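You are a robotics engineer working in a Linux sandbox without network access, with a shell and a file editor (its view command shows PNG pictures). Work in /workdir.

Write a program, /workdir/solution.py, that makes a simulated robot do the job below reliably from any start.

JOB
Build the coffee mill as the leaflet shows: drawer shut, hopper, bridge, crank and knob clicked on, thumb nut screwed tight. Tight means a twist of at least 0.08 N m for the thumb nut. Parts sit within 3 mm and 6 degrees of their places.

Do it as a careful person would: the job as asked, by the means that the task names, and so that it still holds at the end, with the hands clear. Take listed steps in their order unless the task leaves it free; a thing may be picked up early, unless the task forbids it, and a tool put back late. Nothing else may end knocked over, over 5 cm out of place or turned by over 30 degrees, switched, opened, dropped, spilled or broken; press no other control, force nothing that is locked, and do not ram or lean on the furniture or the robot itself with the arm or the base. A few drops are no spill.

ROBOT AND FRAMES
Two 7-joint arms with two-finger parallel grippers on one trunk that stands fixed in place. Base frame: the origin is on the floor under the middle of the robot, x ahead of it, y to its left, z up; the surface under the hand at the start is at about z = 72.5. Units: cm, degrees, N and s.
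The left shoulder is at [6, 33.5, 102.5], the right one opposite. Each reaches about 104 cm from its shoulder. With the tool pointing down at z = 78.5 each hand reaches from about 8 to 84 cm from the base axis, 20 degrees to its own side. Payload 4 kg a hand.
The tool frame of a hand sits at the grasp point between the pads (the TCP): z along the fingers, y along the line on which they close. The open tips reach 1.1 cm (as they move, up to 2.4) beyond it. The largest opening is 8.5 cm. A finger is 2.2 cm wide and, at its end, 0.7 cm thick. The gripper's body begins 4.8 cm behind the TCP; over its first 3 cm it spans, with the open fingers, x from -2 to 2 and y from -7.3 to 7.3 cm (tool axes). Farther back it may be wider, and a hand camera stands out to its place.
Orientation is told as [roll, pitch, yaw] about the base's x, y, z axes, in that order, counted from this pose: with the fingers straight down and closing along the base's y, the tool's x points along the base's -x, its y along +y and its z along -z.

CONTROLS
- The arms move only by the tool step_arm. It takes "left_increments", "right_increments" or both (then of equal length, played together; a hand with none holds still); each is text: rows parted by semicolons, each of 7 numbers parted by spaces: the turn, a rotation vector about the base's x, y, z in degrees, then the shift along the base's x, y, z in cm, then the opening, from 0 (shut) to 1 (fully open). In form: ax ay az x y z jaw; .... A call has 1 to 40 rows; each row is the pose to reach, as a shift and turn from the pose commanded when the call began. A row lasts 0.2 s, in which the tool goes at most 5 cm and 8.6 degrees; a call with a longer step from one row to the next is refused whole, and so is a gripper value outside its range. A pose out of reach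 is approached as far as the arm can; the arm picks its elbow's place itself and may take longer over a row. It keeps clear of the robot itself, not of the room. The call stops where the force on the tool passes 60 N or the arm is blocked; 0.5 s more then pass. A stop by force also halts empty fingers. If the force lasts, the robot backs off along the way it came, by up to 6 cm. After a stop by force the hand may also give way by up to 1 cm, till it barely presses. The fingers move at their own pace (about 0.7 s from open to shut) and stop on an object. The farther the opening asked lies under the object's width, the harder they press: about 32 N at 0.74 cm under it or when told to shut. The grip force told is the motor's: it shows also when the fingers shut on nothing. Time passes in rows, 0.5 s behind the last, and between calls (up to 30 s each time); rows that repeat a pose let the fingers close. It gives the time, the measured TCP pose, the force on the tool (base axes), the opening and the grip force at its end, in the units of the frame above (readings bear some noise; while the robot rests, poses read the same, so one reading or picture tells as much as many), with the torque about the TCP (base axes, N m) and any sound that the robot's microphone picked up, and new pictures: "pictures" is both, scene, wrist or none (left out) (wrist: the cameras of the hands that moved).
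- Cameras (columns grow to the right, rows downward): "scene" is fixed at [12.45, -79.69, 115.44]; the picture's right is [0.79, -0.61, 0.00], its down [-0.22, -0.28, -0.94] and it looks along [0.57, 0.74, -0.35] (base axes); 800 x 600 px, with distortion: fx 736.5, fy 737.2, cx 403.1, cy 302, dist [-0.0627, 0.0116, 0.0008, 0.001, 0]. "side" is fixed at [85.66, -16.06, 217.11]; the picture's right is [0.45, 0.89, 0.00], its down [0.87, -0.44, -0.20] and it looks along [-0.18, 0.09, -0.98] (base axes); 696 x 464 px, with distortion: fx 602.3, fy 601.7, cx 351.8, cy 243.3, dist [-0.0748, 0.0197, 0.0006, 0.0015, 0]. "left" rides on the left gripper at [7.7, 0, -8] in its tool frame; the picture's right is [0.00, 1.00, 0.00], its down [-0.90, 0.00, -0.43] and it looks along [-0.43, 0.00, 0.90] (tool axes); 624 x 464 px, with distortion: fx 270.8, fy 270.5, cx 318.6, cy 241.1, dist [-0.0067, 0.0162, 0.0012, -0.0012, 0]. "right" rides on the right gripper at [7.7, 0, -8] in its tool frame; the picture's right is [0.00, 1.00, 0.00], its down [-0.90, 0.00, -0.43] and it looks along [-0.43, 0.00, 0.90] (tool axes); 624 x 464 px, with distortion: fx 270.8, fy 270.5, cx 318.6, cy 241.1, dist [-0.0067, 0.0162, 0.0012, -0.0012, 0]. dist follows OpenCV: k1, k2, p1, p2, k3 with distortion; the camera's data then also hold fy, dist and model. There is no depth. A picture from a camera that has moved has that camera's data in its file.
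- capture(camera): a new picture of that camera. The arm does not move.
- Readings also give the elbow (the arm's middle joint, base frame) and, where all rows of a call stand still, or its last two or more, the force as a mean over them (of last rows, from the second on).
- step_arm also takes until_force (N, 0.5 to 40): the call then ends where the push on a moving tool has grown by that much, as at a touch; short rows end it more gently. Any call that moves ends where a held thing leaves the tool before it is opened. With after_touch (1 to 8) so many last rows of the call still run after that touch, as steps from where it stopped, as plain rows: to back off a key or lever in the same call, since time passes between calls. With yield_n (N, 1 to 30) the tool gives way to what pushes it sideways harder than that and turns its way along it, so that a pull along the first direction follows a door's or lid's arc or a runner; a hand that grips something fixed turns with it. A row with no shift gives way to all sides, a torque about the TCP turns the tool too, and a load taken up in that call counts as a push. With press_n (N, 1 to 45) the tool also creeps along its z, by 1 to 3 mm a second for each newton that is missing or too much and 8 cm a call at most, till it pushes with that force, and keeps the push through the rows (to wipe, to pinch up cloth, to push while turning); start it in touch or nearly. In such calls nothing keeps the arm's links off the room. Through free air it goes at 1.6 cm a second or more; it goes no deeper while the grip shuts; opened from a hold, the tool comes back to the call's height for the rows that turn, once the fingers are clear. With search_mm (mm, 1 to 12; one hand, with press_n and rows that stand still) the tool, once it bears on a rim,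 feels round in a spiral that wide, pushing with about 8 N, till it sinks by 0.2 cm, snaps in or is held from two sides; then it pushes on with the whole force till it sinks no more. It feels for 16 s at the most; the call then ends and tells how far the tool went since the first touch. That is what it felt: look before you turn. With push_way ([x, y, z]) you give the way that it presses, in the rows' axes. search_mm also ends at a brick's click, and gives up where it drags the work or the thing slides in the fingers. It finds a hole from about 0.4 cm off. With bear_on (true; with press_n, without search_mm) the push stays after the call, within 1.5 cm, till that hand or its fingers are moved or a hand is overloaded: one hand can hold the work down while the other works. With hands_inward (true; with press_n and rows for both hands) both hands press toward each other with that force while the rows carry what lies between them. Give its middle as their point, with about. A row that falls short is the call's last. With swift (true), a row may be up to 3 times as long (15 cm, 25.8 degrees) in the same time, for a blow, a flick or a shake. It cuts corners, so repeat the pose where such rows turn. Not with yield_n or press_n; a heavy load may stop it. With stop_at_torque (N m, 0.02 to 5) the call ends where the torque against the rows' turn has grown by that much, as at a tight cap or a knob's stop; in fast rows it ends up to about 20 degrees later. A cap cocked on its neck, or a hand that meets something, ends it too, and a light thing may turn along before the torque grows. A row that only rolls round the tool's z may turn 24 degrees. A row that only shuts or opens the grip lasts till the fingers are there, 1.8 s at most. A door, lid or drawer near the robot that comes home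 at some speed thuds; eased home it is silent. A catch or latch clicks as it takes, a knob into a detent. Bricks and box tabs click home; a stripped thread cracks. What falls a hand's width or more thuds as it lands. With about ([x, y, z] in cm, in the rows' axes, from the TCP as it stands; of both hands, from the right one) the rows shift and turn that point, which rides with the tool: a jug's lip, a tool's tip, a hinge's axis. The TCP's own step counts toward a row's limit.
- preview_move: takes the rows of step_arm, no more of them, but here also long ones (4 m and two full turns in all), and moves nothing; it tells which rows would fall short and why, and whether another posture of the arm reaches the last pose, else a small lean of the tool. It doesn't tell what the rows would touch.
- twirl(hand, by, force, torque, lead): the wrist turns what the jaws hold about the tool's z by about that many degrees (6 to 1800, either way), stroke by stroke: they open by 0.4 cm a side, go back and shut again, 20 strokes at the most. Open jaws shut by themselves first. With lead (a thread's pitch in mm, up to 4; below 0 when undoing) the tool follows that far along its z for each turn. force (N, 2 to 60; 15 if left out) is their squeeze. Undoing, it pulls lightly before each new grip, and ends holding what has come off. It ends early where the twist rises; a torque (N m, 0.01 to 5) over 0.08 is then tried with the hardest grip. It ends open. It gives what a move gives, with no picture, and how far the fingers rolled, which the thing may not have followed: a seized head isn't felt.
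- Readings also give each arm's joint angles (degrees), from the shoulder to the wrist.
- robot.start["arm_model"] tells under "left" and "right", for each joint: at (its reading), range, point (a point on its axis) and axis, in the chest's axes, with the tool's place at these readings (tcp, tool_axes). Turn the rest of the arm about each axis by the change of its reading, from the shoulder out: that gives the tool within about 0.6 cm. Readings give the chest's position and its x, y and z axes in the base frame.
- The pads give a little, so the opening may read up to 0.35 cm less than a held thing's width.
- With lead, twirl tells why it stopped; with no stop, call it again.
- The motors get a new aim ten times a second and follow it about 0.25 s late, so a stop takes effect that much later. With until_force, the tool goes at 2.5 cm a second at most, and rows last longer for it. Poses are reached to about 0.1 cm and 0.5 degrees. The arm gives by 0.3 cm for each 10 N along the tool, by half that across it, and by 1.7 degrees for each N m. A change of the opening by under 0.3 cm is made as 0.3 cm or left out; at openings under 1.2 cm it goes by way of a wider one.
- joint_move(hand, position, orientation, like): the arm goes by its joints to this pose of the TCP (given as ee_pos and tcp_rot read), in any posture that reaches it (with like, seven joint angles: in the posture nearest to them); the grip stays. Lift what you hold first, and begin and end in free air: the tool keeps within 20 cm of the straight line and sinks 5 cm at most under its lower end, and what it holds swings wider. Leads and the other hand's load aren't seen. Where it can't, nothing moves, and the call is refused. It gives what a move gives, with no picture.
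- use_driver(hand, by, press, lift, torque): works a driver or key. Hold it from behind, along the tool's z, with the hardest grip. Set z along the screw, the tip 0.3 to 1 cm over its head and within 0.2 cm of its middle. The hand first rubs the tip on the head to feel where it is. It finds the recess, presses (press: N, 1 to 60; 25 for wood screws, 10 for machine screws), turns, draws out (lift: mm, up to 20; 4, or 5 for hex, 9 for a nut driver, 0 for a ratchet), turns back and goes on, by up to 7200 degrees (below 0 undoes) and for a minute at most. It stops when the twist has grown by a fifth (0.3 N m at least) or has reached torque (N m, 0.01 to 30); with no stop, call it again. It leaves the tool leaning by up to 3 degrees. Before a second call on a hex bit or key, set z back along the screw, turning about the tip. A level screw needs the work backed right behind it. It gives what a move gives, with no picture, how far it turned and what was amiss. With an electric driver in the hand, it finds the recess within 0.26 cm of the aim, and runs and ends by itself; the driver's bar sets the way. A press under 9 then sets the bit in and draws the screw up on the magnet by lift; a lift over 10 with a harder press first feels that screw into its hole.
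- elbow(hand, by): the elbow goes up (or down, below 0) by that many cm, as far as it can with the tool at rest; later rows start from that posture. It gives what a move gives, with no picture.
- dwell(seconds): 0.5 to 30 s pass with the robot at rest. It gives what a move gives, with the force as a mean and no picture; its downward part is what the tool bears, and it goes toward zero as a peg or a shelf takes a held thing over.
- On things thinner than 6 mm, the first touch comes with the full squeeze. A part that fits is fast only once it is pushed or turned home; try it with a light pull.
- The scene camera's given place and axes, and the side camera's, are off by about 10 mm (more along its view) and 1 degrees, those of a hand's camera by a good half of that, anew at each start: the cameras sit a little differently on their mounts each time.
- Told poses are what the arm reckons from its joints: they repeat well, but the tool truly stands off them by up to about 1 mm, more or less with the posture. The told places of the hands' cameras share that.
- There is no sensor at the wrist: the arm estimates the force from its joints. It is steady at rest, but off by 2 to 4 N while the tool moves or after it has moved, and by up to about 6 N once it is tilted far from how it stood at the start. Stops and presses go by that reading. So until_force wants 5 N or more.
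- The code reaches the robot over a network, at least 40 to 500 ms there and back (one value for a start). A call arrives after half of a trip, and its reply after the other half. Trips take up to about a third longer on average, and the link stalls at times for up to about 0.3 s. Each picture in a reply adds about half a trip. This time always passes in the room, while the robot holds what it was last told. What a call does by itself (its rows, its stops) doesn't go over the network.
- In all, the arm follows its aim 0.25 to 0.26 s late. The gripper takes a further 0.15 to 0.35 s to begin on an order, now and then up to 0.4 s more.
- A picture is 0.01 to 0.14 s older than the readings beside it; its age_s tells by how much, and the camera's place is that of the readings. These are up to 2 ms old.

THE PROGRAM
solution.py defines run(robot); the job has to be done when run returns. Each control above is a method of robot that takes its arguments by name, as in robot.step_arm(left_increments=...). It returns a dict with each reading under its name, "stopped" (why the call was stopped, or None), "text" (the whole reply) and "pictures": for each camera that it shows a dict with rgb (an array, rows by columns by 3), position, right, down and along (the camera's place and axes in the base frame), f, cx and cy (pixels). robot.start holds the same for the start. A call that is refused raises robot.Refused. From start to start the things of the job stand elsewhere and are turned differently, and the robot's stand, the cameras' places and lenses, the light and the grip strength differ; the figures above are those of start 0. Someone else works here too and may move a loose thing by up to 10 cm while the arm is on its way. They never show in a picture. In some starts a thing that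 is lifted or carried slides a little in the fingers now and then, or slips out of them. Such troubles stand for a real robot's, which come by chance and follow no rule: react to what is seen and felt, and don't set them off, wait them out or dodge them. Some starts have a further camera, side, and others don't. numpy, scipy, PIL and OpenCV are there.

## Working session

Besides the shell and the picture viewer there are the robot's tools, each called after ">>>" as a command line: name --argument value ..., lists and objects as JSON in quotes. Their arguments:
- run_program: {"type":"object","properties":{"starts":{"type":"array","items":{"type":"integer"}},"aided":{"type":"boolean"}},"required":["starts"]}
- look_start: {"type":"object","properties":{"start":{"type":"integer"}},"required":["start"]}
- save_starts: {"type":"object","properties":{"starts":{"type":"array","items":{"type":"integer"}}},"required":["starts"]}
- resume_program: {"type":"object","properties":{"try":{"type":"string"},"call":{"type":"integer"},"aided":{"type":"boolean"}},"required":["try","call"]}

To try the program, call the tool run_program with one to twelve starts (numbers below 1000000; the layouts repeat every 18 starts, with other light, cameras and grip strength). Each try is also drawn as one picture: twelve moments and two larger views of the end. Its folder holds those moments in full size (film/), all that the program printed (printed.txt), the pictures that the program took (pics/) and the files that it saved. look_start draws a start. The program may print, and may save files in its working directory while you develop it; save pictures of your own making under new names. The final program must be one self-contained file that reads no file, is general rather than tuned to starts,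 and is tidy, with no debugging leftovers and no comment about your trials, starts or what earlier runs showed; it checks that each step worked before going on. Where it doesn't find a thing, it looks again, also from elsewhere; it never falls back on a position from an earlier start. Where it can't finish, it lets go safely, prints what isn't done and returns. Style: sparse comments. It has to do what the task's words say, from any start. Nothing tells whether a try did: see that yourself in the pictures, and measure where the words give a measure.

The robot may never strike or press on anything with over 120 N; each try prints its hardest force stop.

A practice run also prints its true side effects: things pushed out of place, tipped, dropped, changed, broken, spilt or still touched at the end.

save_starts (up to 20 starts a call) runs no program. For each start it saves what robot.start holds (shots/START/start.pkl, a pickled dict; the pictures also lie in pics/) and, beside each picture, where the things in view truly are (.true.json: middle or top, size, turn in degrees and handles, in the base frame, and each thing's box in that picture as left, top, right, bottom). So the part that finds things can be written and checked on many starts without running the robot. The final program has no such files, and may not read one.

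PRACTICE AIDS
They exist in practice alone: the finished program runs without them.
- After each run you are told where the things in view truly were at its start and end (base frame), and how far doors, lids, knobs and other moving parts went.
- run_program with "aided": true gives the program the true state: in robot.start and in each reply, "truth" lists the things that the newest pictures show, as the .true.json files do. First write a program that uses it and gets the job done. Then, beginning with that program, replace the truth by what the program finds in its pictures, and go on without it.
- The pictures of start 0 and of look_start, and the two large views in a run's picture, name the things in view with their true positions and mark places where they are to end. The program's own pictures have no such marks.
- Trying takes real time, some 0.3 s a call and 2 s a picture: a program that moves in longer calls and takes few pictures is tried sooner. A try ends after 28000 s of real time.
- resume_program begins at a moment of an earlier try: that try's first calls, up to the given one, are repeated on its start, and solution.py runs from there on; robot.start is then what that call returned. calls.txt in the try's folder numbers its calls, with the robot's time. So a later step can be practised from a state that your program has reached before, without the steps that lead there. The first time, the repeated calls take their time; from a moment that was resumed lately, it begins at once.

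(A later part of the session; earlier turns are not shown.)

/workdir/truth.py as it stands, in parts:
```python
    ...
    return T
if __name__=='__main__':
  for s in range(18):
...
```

View /workdir/v/side.png

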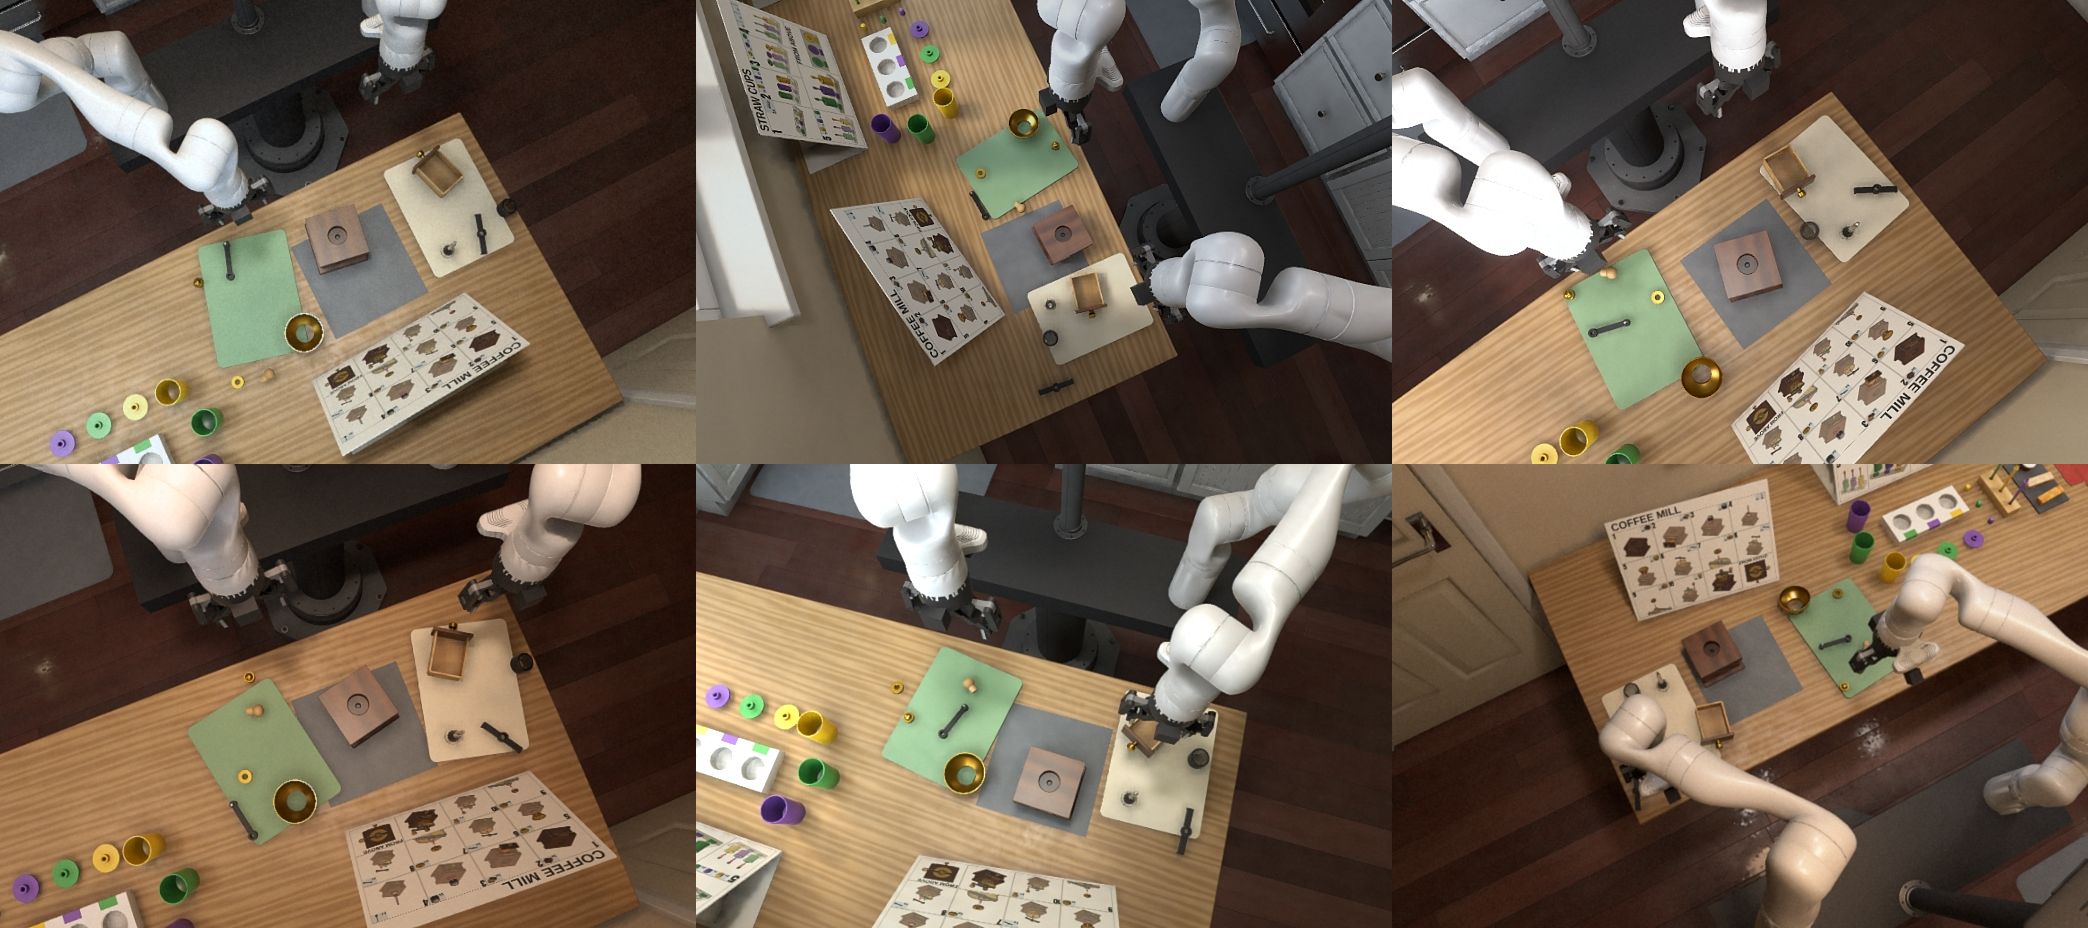

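```bash
cd /workdir; cat > lib.py <<'E'
import numpy as np, cv2, json, pickle
from scipy.spatial.transform import Rotation as Rot
R0=np.diag([-1.,1.,-1.])
CAM_P=np.array([7.7,0,-8.])
CAM_ALONG=np.array([-0.431,0,0.9023])
def rz(a): return Rot.from_euler('z',a,degrees=True).as_matrix()
def ry(a): return Rot.from_euler('y',a,degrees=True).as_matrix()
def rx(a): return Rot.from_euler('x',a,degrees=True).as_matrix()
def from_rpy(r): return Rot.from_euler('xyz',r,degrees=True).as_matrix()@R0
def to_rpy(R): return Rot.from_matrix(R@R0.T).as_euler('xyz',degrees=True)
def rv(R): return np.degrees(Rot.from_matrix(R).as_rotvec())
def from_rv(v): return Rot.from_rotvec(np.radians(v)).as_matrix()
class Arm:
    def __init__(s,robot,name):
        s.robot=robot; s.name=name; s.read(robot.start); s.p=s.mp.copy(); s.R=s.mR.copy(); s.jaw=min(1,s.gap/8.5)
    def read(s,r):
        n=s.name; s.last=r
        s.mp=np.array(r[n+'_ee_pos'],float); s.mR=from_rpy(r[n+'_tcp_rot']); s.gap=r[n+'_finger_gap']
        s.F=np.array(r[n+'_wrist_force']); s.T=np.array(r[n+'_ft_torque']); s.q=np.array(r[n+'_joint angles'])
    def rows(s,poses):
        return '; '.join(' '.join('%.3f'%v for v in [*rv(R@s.R.T),*(p-s.p),j]) for p,R,j in poses)
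    def play(s,poses,**kw):
        r=s.robot.step_arm(**{s.name+'_increments':s.rows(poses)},**kw)
        s.read(r); s.p,s.R,s.jaw=poses[-1]
        if r['stopped'] or kw.get('press_n') or kw.get('yield_n'):
            print('stopped',r['stopped']); s.p=s.mp.copy(); s.R=s.mR.copy()
        return r
    def go(s,p=None,R=None,jaw=None,v=4.,w=8.,hold=0,**kw):
        p=s.p if p is None else np.array(p,float); R=s.R if R is None else R; jaw=s.jaw if jaw is None else jaw
        d=rv(R@s.R.T); n=max(1,int(np.ceil(max(np.linalg.norm(p-s.p)/v,np.linalg.norm(d)/w))))
        P=[(s.p+(p-s.p)*k/n,from_rv(d*k/n)@s.R,jaw) for k in range(1,n+1)]
        P+=[P[-1]]*hold
        while P:
            r=s.play(P[:40],**kw); P=P[40:]
            if r['stopped']: break
        return r
    def shot(s):
        return s.robot.capture(camera=s.name)['pictures'][s.name]
    def cam_at(s,target,R,dist):
        return np.array(target)-R@(CAM_ALONG*dist+CAM_P)
E
cat > solution.py <<'E'
import sys; sys.path.insert(0,'/workdir')
from lib import *
def run(robot):
    L=Arm(robot,'left'); Rr=Arm(robot,'right')
    print([t['name'] for t in robot.start['truth']] if isinstance(robot.start['truth'],list) else robot.start['truth'])
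    import os; print(os.getcwd())
    c=np.array([80.,-8.3,86.5]); yaw=-6
    R=rz(yaw)@ry(-35)@R0
    L.go([40,35,110])
    up=rz(yaw)@np.array([0.5,0,0.87]); side=rz(yaw)@np.array([0,1.,0])
    for u,sv in [(6,-11),(6,0),(6,11),(-3,11),(-3,0),(-3,-11)]:
        r=Rr.go(Rr.cam_at(c+up*u+side*sv,R,19),R,hold=1)
        print(r['text'])
        Rr.shot()
E
```

```text
(no output)
```

>>> run_program --starts '[4]' --aided true

```text
start 4: the program ran to its end; ended at 16 s after 13 calls; force stops 0; side effects: none; picture: runs/003_start4/film.png
truly, at the start (base frame, cm): coffee mill case middle [55.7, -8.6, 76.6], turned -97.0 degrees; grounds drawer middle [38.1, 6.3, 75.5], turned 98.0 degrees; burr ring middle [42.8, 22.7, 74.8], turned 5.0 degrees; burr spindle middle [63.3, 9.6, 79.1], turned -86.0 degrees; notched collar middle [54.2, -27.0, 73.7], turned -156.0 degrees; bean hopper middle [43.1, -46.2, 75.1], turned 4.0 degrees; bearing bridge middle [60.1, 24.2, 74.0], turned 148.0 degrees; mill crank middle [62.1, -41.9, 74.1], turned -27.0 degrees; thumb nut middle [39.8, -25.0, 74.2], turned -36.0 degrees; crank knob middle [33.1, -21.0, 73.7], turned 110.0 degrees; cream prep board middle [52.9, 14.3, 73.4], turned -86.0 degrees; green prep board middle [46.2, -34.2, 72.9], turned -88.0 degrees; coffee mill leaflet middle [82.5, -8.3, 85.8], turned -96.0 degrees
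truly, at the end (base frame, cm): coffee mill case middle [55.7, -8.6, 76.6], turned -97.0 degrees; grounds drawer middle [38.1, 6.3, 75.5], turned 98.0 degrees; burr ring middle [42.8, 22.7, 74.8], turned 5.0 degrees; burr spindle middle [63.3, 9.6, 79.1], turned -86.0 degrees; notched collar middle [54.2, -27.0, 73.7], turned -156.0 degrees; bean hopper middle [43.1, -46.2, 75.1], turned 4.0 degrees; bearing bridge middle [60.1, 24.2, 74.0], turned 148.0 degrees; mill crank middle [62.1, -41.9, 74.1], turned -27.0 degrees; thumb nut middle [39.8, -25.0, 74.2], turned -36.0 degrees; crank knob middle [33.1, -21.0, 73.7], turned 110.0 degrees; coffee mill leaflet middle [82.5, -8.3, 85.8], turned -96.0 degrees; green prep board middle [46.2, -34.2, 72.9], turned -88.0 degrees; green beaker middle [68.0, -55.5, 76.9], turned -90.0 degrees; cream prep board middle [52.9, 14.3, 73.4], turned -86.0 degrees; purple beaker middle [77.5, -60.0, 76.9], turned -90.0 degrees
ght_joint angles: [23.8, 61.7, -44.4, 34.5, 66.8, 71.6, 122.5]
right_elbow: [39.98, -18.8, 122.79]
right joints allow a turn about the tool's z of: [300.0, -50.0]
chest position: [-0.0, -0.01, 102.48]
chest axes: [[1.0, 0.0, 0.0], [0.0, 1.0, 0.0], [0.0, 0.0, 1.0]]
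t: 12.0
left_ee_pos: [39.97, 34.95, 110.03]
left_tcp_rot: [0.0, -0.1, 0.1]
left_wrist_force: [1.5, 1.1, -0.1]
left_ft_torque: [-0.33, 0.38, 0.06]
left_finger_gap: 8.53
left_grip_force: 0.1
left_joint angles: [-52.8, 8.6, -56.9, 91.3, 7.3, 84.0, 175.4]
left_elbow: [8.79, 38.09, 144.21]
right_ee_pos: [74.02, 3.43, 91.09]
right_tcp_rot: [0.2, -34.9, -6.2]
right_wrist_force: [-3.2, -1.3, -0.7]
right_ft_torque: [0.17, -0.59, 0.0]
right_finger_gap: 8.53
right_grip_force: 0.1
right_joint angles: [21.2, 59.9, -42.6, 56.0, 72.0, 62.5, 104.5]
right_elbow: [40.0, -20.58, 123.89]
right joints allow a turn about the tool's z of: [340.0, -70.0]
chest position: [-0.0, -0.01, 102.48]
chest axes: [[1.0, 0.0, 0.0], [0.0, 1.0, 0.0], [0.0, 0.0, 1.0]]
t: 13.9
left_ee_pos: [39.98, 34.94, 110.02]
left_tcp_rot: [0.0, 0.0, 0.0]
left_wrist_force: [1.2, 0.9, 0.2]
left_ft_torque: [-0.28, 0.41, 0.04]
left_finger_gap: 8.53
left_grip_force: 0.1
left_joint angles: [-52.8, 8.6, -56.9, 91.3, 7.3, 84.0, 175.4]
left_elbow: [8.79, 38.09, 144.21]
right_ee_pos: [72.84, -7.57, 91.12]
right_tcp_rot: [0.3, -34.9, -6.2]
right_wrist_force: [-3.4, -1.3, -1.5]
right_ft_torque: [0.17, -0.64, 0.06]
right_finger_gap: 8.53
right_grip_force: 0.1
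right_joint angles: [7.3, 52.0, -43.6, 75.7, 74.2, 53.7, 100.2]
right_elbow: [38.72, -29.6, 128.79]
right joints allow a turn about the tool's z of: [360.0, -70.0]
chest position: [-0.0, -0.01, 102.48]
chest axes: [[1.0, -0.0001, 0.0], [0.0001, 1.0, 0.0], [0.0, 0.0, 1.0]]
t: 15.9
left_ee_pos: [39.98, 34.93, 110.03]
left_tcp_rot: [0.0, 0.0, 0.0]
left_wrist_force: [1.3, 1.0, 0.7]
left_ft_torque: [-0.28, 0.41, 0.07]
left_finger_gap: 8.53
left_grip_force: 0.1
left_joint angles: [-52.8, 8.6, -56.9, 91.3, 7.3, 84.0, 175.4]
left_elbow: [8.79, 38.09, 144.21]
right_ee_pos: [71.74, -18.52, 91.1]
right_tcp_rot: [0.3, -34.9, -6.2]
right_wrist_force: [-4.2, -1.3, -0.3]
right_ft_torque: [0.17, -0.5, -0.01]
right_finger_gap: 8.53
right_grip_force: 0.1
right_joint angles: [-6.6, 46.3, -44.2, 88.5, 75.8, 44.7, 101.5]
right_elbow: [35.79, -37.2, 131.9]
right joints allow a turn about the tool's z of: [360.0, -70.0]
chest position: [-0.0, -0.01, 102.48]
chest axes: [[1.0, -0.0001, 0.0], [0.0001, 1.0, 0.0], [0.0, 0.0, 1.0]]
```

```bash
cd /workdir; ls runs/003_start4 runs/003_start4/pics; head -c 1500 runs/003_start4/printed.txt; cat runs/003_start4/calls.txt | cut -c1-200; cat > mont.py <<'E'
import sys,cv2,numpy as np
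def mont(files,out,cols=3,scale=1.0,crop=None,label=True):
    ims=[]
    for f in files:
        im=cv2.imread(f) if isinstance(f,str) else f
        if crop: im=im[crop[1]:crop[3],crop[0]:crop[2]]
        im=cv2.resize(im,None,fx=scale,fy=scale,interpolation=cv2.INTER_CUBIC if scale>1 else cv2.INTER_AREA)
        if label and isinstance(f,str): cv2.putText(im,f.split('/')[-1][:-4],(3,14),0,.45,(0,255,255),1)
        ims.append(im)
    h=max(i.shape[0] for i in ims); w=max(i.shape[1] for i in ims)
    cols=min(cols,len(ims))
    M=np.zeros((h*((len(ims)+cols-1)//cols),w*cols,3),np.uint8)
    for k,i in enumerate(ims): M[k//cols*h:k//cols*h+i.shape[0],k%cols*w:k%cols*w+i.shape[1]]=i
    cv2.imwrite(out,M)
if __name__=='__main__':
    import argparse
    a=argparse.ArgumentParser(); a.add_argument('f',nargs='+'); a.add_argument('-o',default='v/m.png'); a.add_argument('-c',type=int,default=3); a.add_argument('-s',type=float,default=1); a.add_argument('-r',type=lambda s:[int(x) for x in s.split(',')])
    a=a.parse_args(); mont(a.f,a.o,a.c,a.s,a.r)
E
python3 mont.py $(ls runs/003_start4/pics/*right.png | tail -6) -r 130,20,510,320 -s 1.7
```

```text
runs/003_start4:
calls.txt
film
film.png
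pics
printed.txt
solution.py

runs/003_start4/pics:
000_left.json
000_left.png
000_right.json
000_right.png
000_scene.json
000_scene.png
000_side.json
000_side.png
003_right.json
003_right.png
006_right.json
006_right.png
008_right.json
008_right.png
011_right.json
011_right.png
013_right.json
013_right.png
015_right.json
015_right.png
['coffee mill case', 'grounds drawer', 'burr ring', 'burr spindle', 'notched collar', 'bean hopper', 'bearing bridge', 'mill crank', 'thumb nut', 'crank knob', 'cream prep board', 'green prep board', 'coffee mill leaflet']
/workdir/runs/003_start4
t: 4.6
left_ee_pos: [39.97, 34.96, 110.03]
left_tcp_rot: [0.0, -0.1, 0.1]
left_wrist_force: [1.2, 0.6, 0.7]
left_ft_torque: [-0.32, 0.33, 0.0]
left_finger_gap: 8.53
left_grip_force: 0.1
left_joint angles: [-52.8, 8.6, -56.9, 91.3, 7.3, 84.0, 175.4]
left_elbow: [8.79, 38.09, 144.21]
right_ee_pos: [76.17, -18.92, 98.88]
right_tcp_rot: [0.2, -34.8, -6.1]
right_wrist_force: [-2.0, -2.6, 0.1]
right_ft_torque: [0.32, -0.29, 0.17]
right_finger_gap: 8.53
right_grip_force: 0.1
right_joint angles: [-7.6, 46.9, -50.0, 72.6, 66.0, 54.9, 119.2]
right_elbow: [36.0, -37.79, 131.59]
right joints allow a turn about the tool's z of: [360.0, -60.0]
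chest position: [-0.0, -0.01, 102.48]
chest axes: [[1.0, 0.0001, 0.0], [-0.0001, 1.0, 0.0], [0.0, 0.0, 1.0]]
t: 6.7
left_ee_pos: [39.96, 34.97, 110.03]
left_tcp_rot: [0.0, -0.1, 0.1]
left_wrist_force: [1.4, 0.8, 0.5]
left_ft_torque: [-0.3, 0.34, 0.03]
left_finger_gap: 8.53
left_grip_force: 0.1
left_joint angles: [-52.9, 8.6, -56.9, 91.3, 7.2, 84.0, 175.4]
left_elbow: [8.79, 38.09, 144.21]
right_ee_pos: [77.32, -7.99, 98.93]
right_tcp_rot: [0.2, -34.9, -6.2]
right_wrist_force: [-2.8, -0.6, 1.3]
right_ft_torque: [0.07, -0.21, 0.12]
right_finger_gap: 8.53
right_grip_force: 0.1
right_joint angles: [7.4, 52.6, -1 2.1 s step_arm
2 4.6 s step_arm
3 4.9 s capture
4 6.7 s step_arm
5 7.0 s capture
6 9.3 s step_arm
7 9.6 s capture
8 12.0 s step_arm
9 12.3 s capture
10 13.9 s step_arm
11 14.3 s capture
12 15.9 s step_arm
13 16.2 s capture
```

View /workdir/v/m.png

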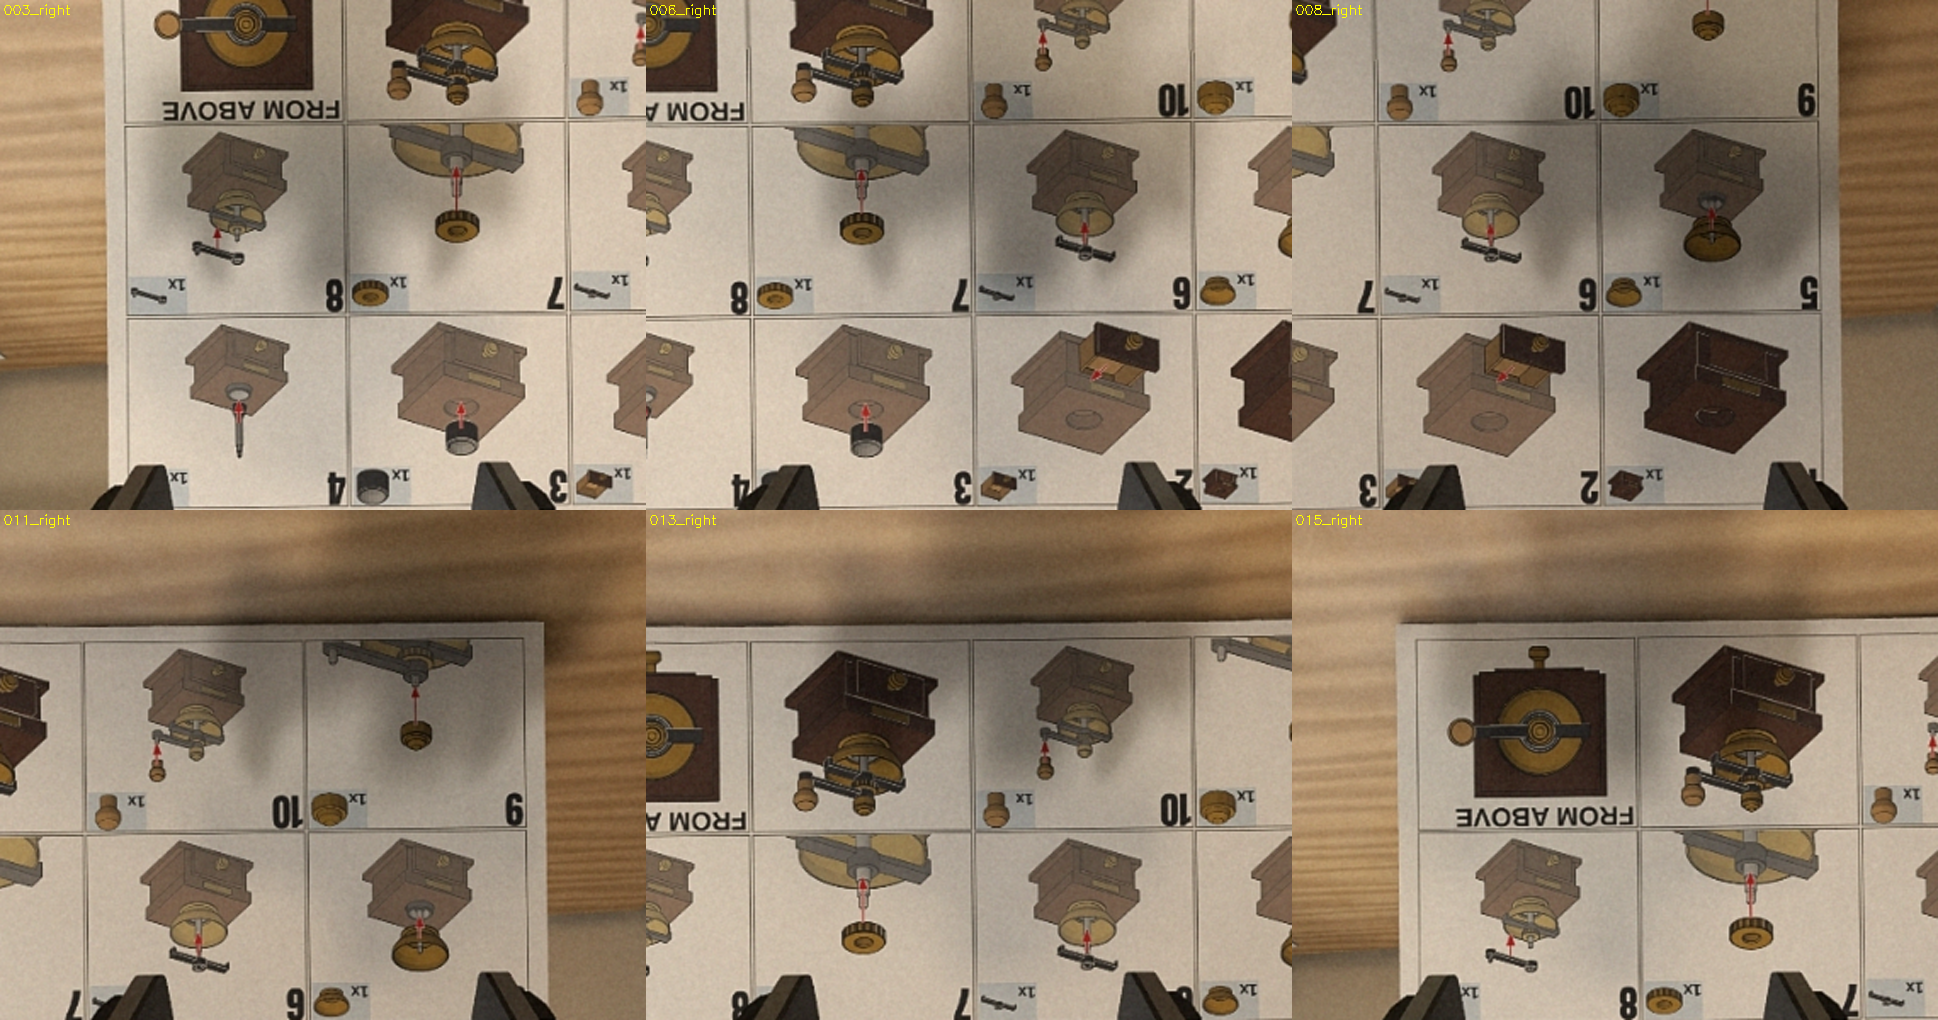

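```bash
cd /workdir; python3 -c "
import cv2
from mont import mont
a=cv2.imread('runs/003_start4/pics/015_right.png')[90:310,200:470][::-1,::-1]
b=cv2.imread('runs/003_start4/pics/011_right.png')[90:310,190:460][::-1,::-1]
mont([b.copy(),a.copy()],'v/m.png',2,3.6)"
```

```text
(no output)
```

View /workdir/v/m.png

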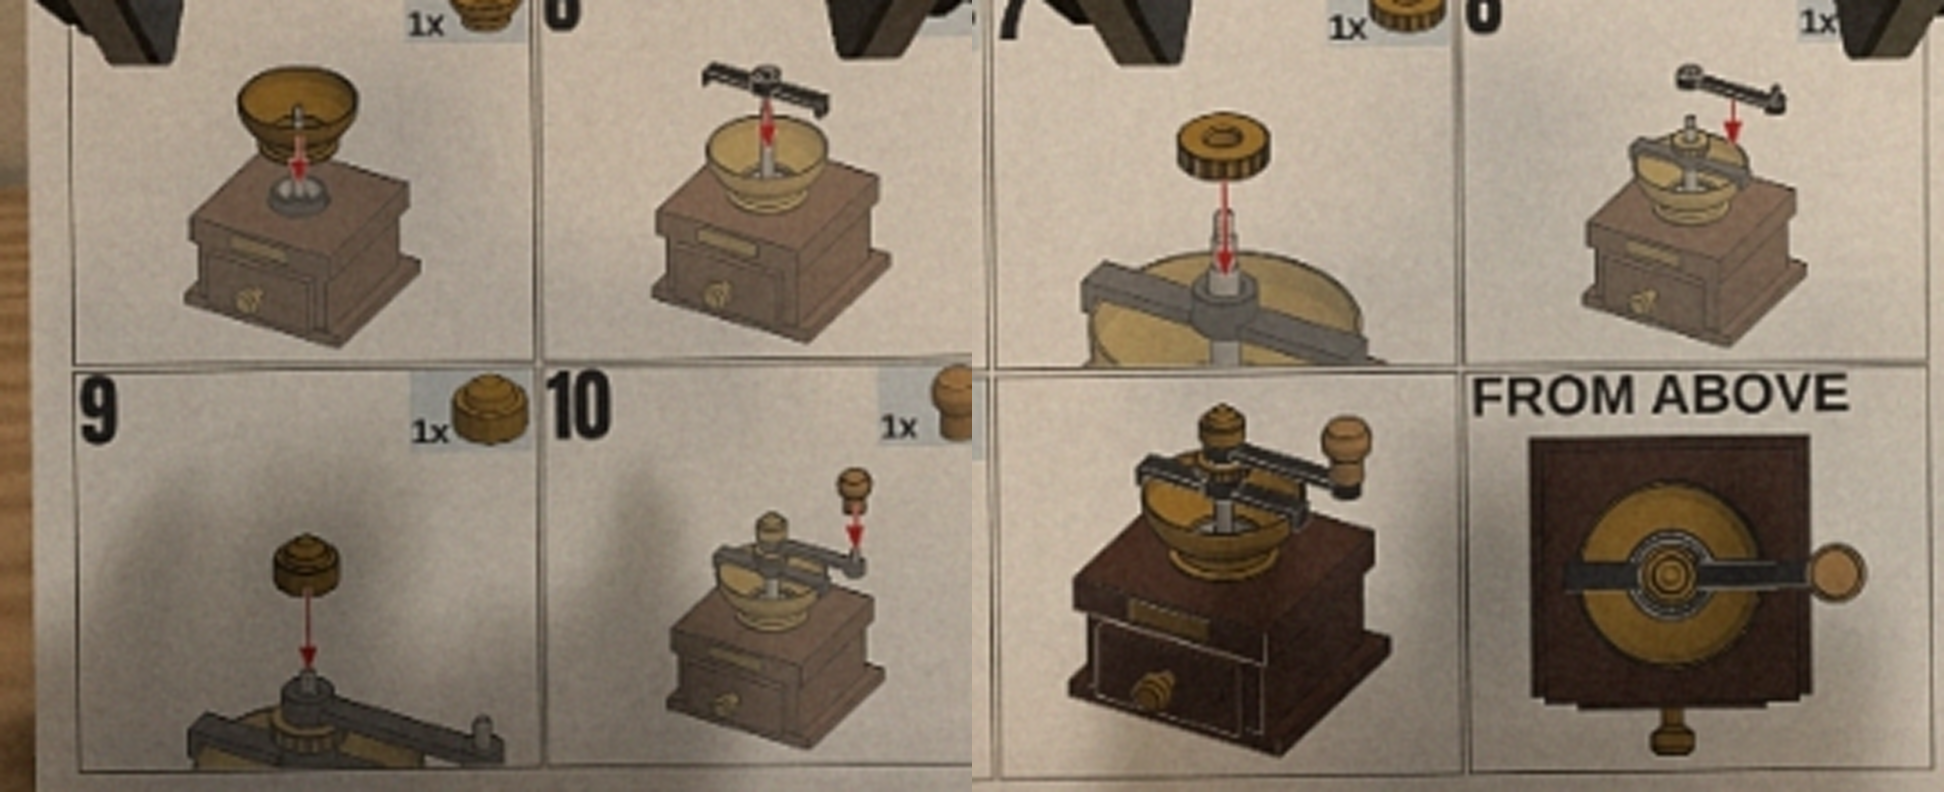

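```bash
cd /workdir; cat > solution.py <<'E'
import sys; sys.path.insert(0,'/workdir')
from lib import *
def run(robot):
    L=Arm(robot,'left'); Rr=Arm(robot,'right')
    T={t['name']:t for t in robot.start['truth']}
    def views(A,name,vs):
        c=np.array(T[name]['centre'])
        for k,(yaw,pitch,d,dz) in enumerate(vs):
            R=rz(yaw)@ry(pitch)@R0
            p=A.cam_at(c+[0,0,dz],R,d)
            A.go([A.p[0],A.p[1],max(A.p[2],90)])
            A.go([p[0],p[1],max(p[2],90)],R)
            r=A.go(p,R,hold=1)
            print(name,k,np.round(A.mp-p,2),A.q)
            P=A.shot(); pickle.dump(P,open(f"{name.split()[-1]}_{k}.pkl",'wb'))
            cv2.imwrite(f"{name.split()[-1]}_{k}.png",P['rgb'][:,:,::-1])
    L.go([40,35,110])
    for n in ['notched collar','thumb nut','crank knob','mill crank']:
        views(Rr,n,[(0,25,14,0),(0,-15,13,0)])
    views(Rr,'bean hopper',[(0,25,16,0),(0,-25,16,0)])
    views(Rr,'coffee mill case',[(0,25,15,4),(0,-15,16,4),(0,-35,24,0)])
    Rr.go([40,-35,110],R0)
    for n in ['burr ring','bearing bridge']:
        views(L,n,[(0,25,15,0),(0,-15,14,0)])
    views(L,'grounds drawer',[(0,25,17,0),(0,-15,18,0)])
    views(L,'burr spindle',[(0,25,14,5.5),(0,-25,15,5),(0,-35,17,-2)])
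E
```

```text
(no output)
```

>>> run_program --starts '[7]' --aided true

```text
start 7: the program ran to its end; ended at 120 s after 90 calls; force stops 0; side effects: none; picture: runs/004_start7/film.png
truly, at the start (base frame, cm): coffee mill case middle [69.5, -4.1, 76.6], turned -105.0 degrees; grounds drawer middle [50.0, 15.4, 75.3], turned 53.0 degrees; burr ring middle [59.7, 29.8, 74.8], turned 156.0 degrees; burr spindle middle [72.7, 21.8, 79.1], turned -93.0 degrees; notched collar middle [56.2, -37.7, 73.7], turned 88.0 degrees; bean hopper middle [77.7, -18.8, 75.0], turned 86.0 degrees; bearing bridge middle [64.1, 17.8, 74.0], turned 28.0 degrees; mill crank middle [70.8, -30.8, 74.4], turned 12.0 degrees; thumb nut middle [51.8, -20.0, 74.2], turned 118.0 degrees; crank knob middle [61.5, -30.8, 74.5], turned -154.0 degrees; green prep board middle [62.5, -29.6, 72.9], turned -85.0 degrees; cream prep board middle [63.0, 27.8, 73.4], turned -93.0 degrees; yellow beaker middle [73.5, -50.0, 76.9], turned -90.0 degrees
truly, at the end (base frame, cm): coffee mill case middle [69.5, -4.1, 76.6], turned -105.0 degrees; grounds drawer middle [50.0, 15.4, 75.3], turned 53.0 degrees; burr ring middle [59.7, 29.8, 74.8], turned 156.0 degrees; burr spindle middle [72.7, 21.8, 79.1], turned -93.0 degrees; notched collar middle [56.2, -37.7, 73.7], turned 88.0 degrees; bean hopper middle [77.7, -18.8, 75.0], turned 86.0 degrees; bearing bridge middle [64.1, 17.8, 74.0], turned 28.0 degrees; mill crank middle [70.8, -30.8, 74.4], turned 12.0 degrees; thumb nut middle [51.8, -20.0, 74.2], turned 118.0 degrees; crank knob middle [61.5, -30.8, 74.5], turned -154.0 degrees; cream prep board middle [63.0, 27.8, 73.4], turned -93.0 degrees; coffee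 mill leaflet middle [99.6, -2.5, 85.8], turned -83.0 degrees
notched collar 0 [-0.03  0.   -0.04] [-18.9  74.5 -48.2  48.   41.8  96.6 164.1]
notched collar 1 [-0.03  0.02 -0.01] [-40.1  55.9 -55.7 107.1  75.5  43.1 123.8]
thumb nut 0 [-0.03  0.01 -0.03] [ -8.7  73.8 -57.5  59.3  42.2  91.7 141.3]
thumb nut 1 [-0.11 -0.03 -0.02] [-13.6  49.6 -49.1 112.4  76.2  41.1  95.9]
crank knob 0 [-0.57  0.42 -0.  ] [ -6.6  78.3 -44.3  30.   38.2 102.7 165.7]
crank knob 1 [-0.56  0.46 -0.03] [-26.4  54.7 -49.9  99.5  70.6  42.1 120.8]
mill crank 0 [-3.83  0.44 -0.  ] [ -7.   78.5 -51.3  28.6  47.5  94.8 165. ]
mill crank 1 [-3.87  0.44  0.  ] [-26.6  58.4 -50.4  99.3  91.7  37.9 105.4]
bean hopper 0 [-6.2  -2.52 -0.01] [  1.   78.1 -57.7  24.1  55.   90.7 158.9]
bean hopper 1 [-6.18 -2.45 -0.06] [-15.1  60.4 -49.2 110.3 132.5  52.3  59.7]
coffee mill case 0 [-6.2  -2.56 -0.07] [  7.9  70.8 -61.6  40.9  54.7  89.  137. ]
coffee mill case 1 [-6.19 -2.43  0.  ] [  9.4  45.7 -41.1 101.3  91.1  46.5  74.1]
coffee mill case 2 [-6.19 -2.47  0.01] [ 20.9  52.5 -43.4 126.5 121.3  79.4  28.8]
burr ring 0 [0.04 0.09 0.06] [ -5.8  75.5 -37.9  32.6  31.5 102.6 166.2]
burr ring 1 [ 0.03 -0.02  0.02] [-19.8  46.9 -37.4 101.5  54.8  34.  130.2]
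bearing bridge 0 [-1.19  2.04 -0.04] [  4.6  77.2 -34.2  25.6  27.9  98.9 161. ]
bearing bridge 1 [-1.29  2.02 -0.07] [ -2.9  48.2 -29.9  99.   64.5  29.8 110. ]
grounds drawer 0 [-1.21  1.99 -0.03] [ -6.   59.4 -45.9  73.6  30.5  78.3 140. ]
grounds drawer 1 [-1.16  2.02 -0.02] [  8.2  29.6 -25.9 125.7  73.1  23.6  83.3]
burr spindle 0 [-5.92  0.92 -0.02] [  4.6  74.4 -44.7  12.3  40.1 108.1 166.2]
burr spindle 1 [-5.89  0.93 -0.06] [-10.3  37.2 -36.2 108.7  93.3  28.8  84.3]
burr spindle 2 [-5.89  0.93  0.  ] [-13.2  51.1 -43.6 123.6 136.4  52.9  46. ]
```

```bash
cd /workdir/runs/004_start7; python3 ../../mont.py collar_?.png nut_?.png knob_?.png  -o ../../v/m.png -r 219,140,419,340 -s 3; python3 ../../mont.py crank_?.png hopper_?.png case_?.png ring_?.png  -o ../../v/m2.png;  python3 ../../mont.py bridge_?.png drawer_?.png spindle_?.png  -o ../../v/m3.png
```

```text
(no output)
```

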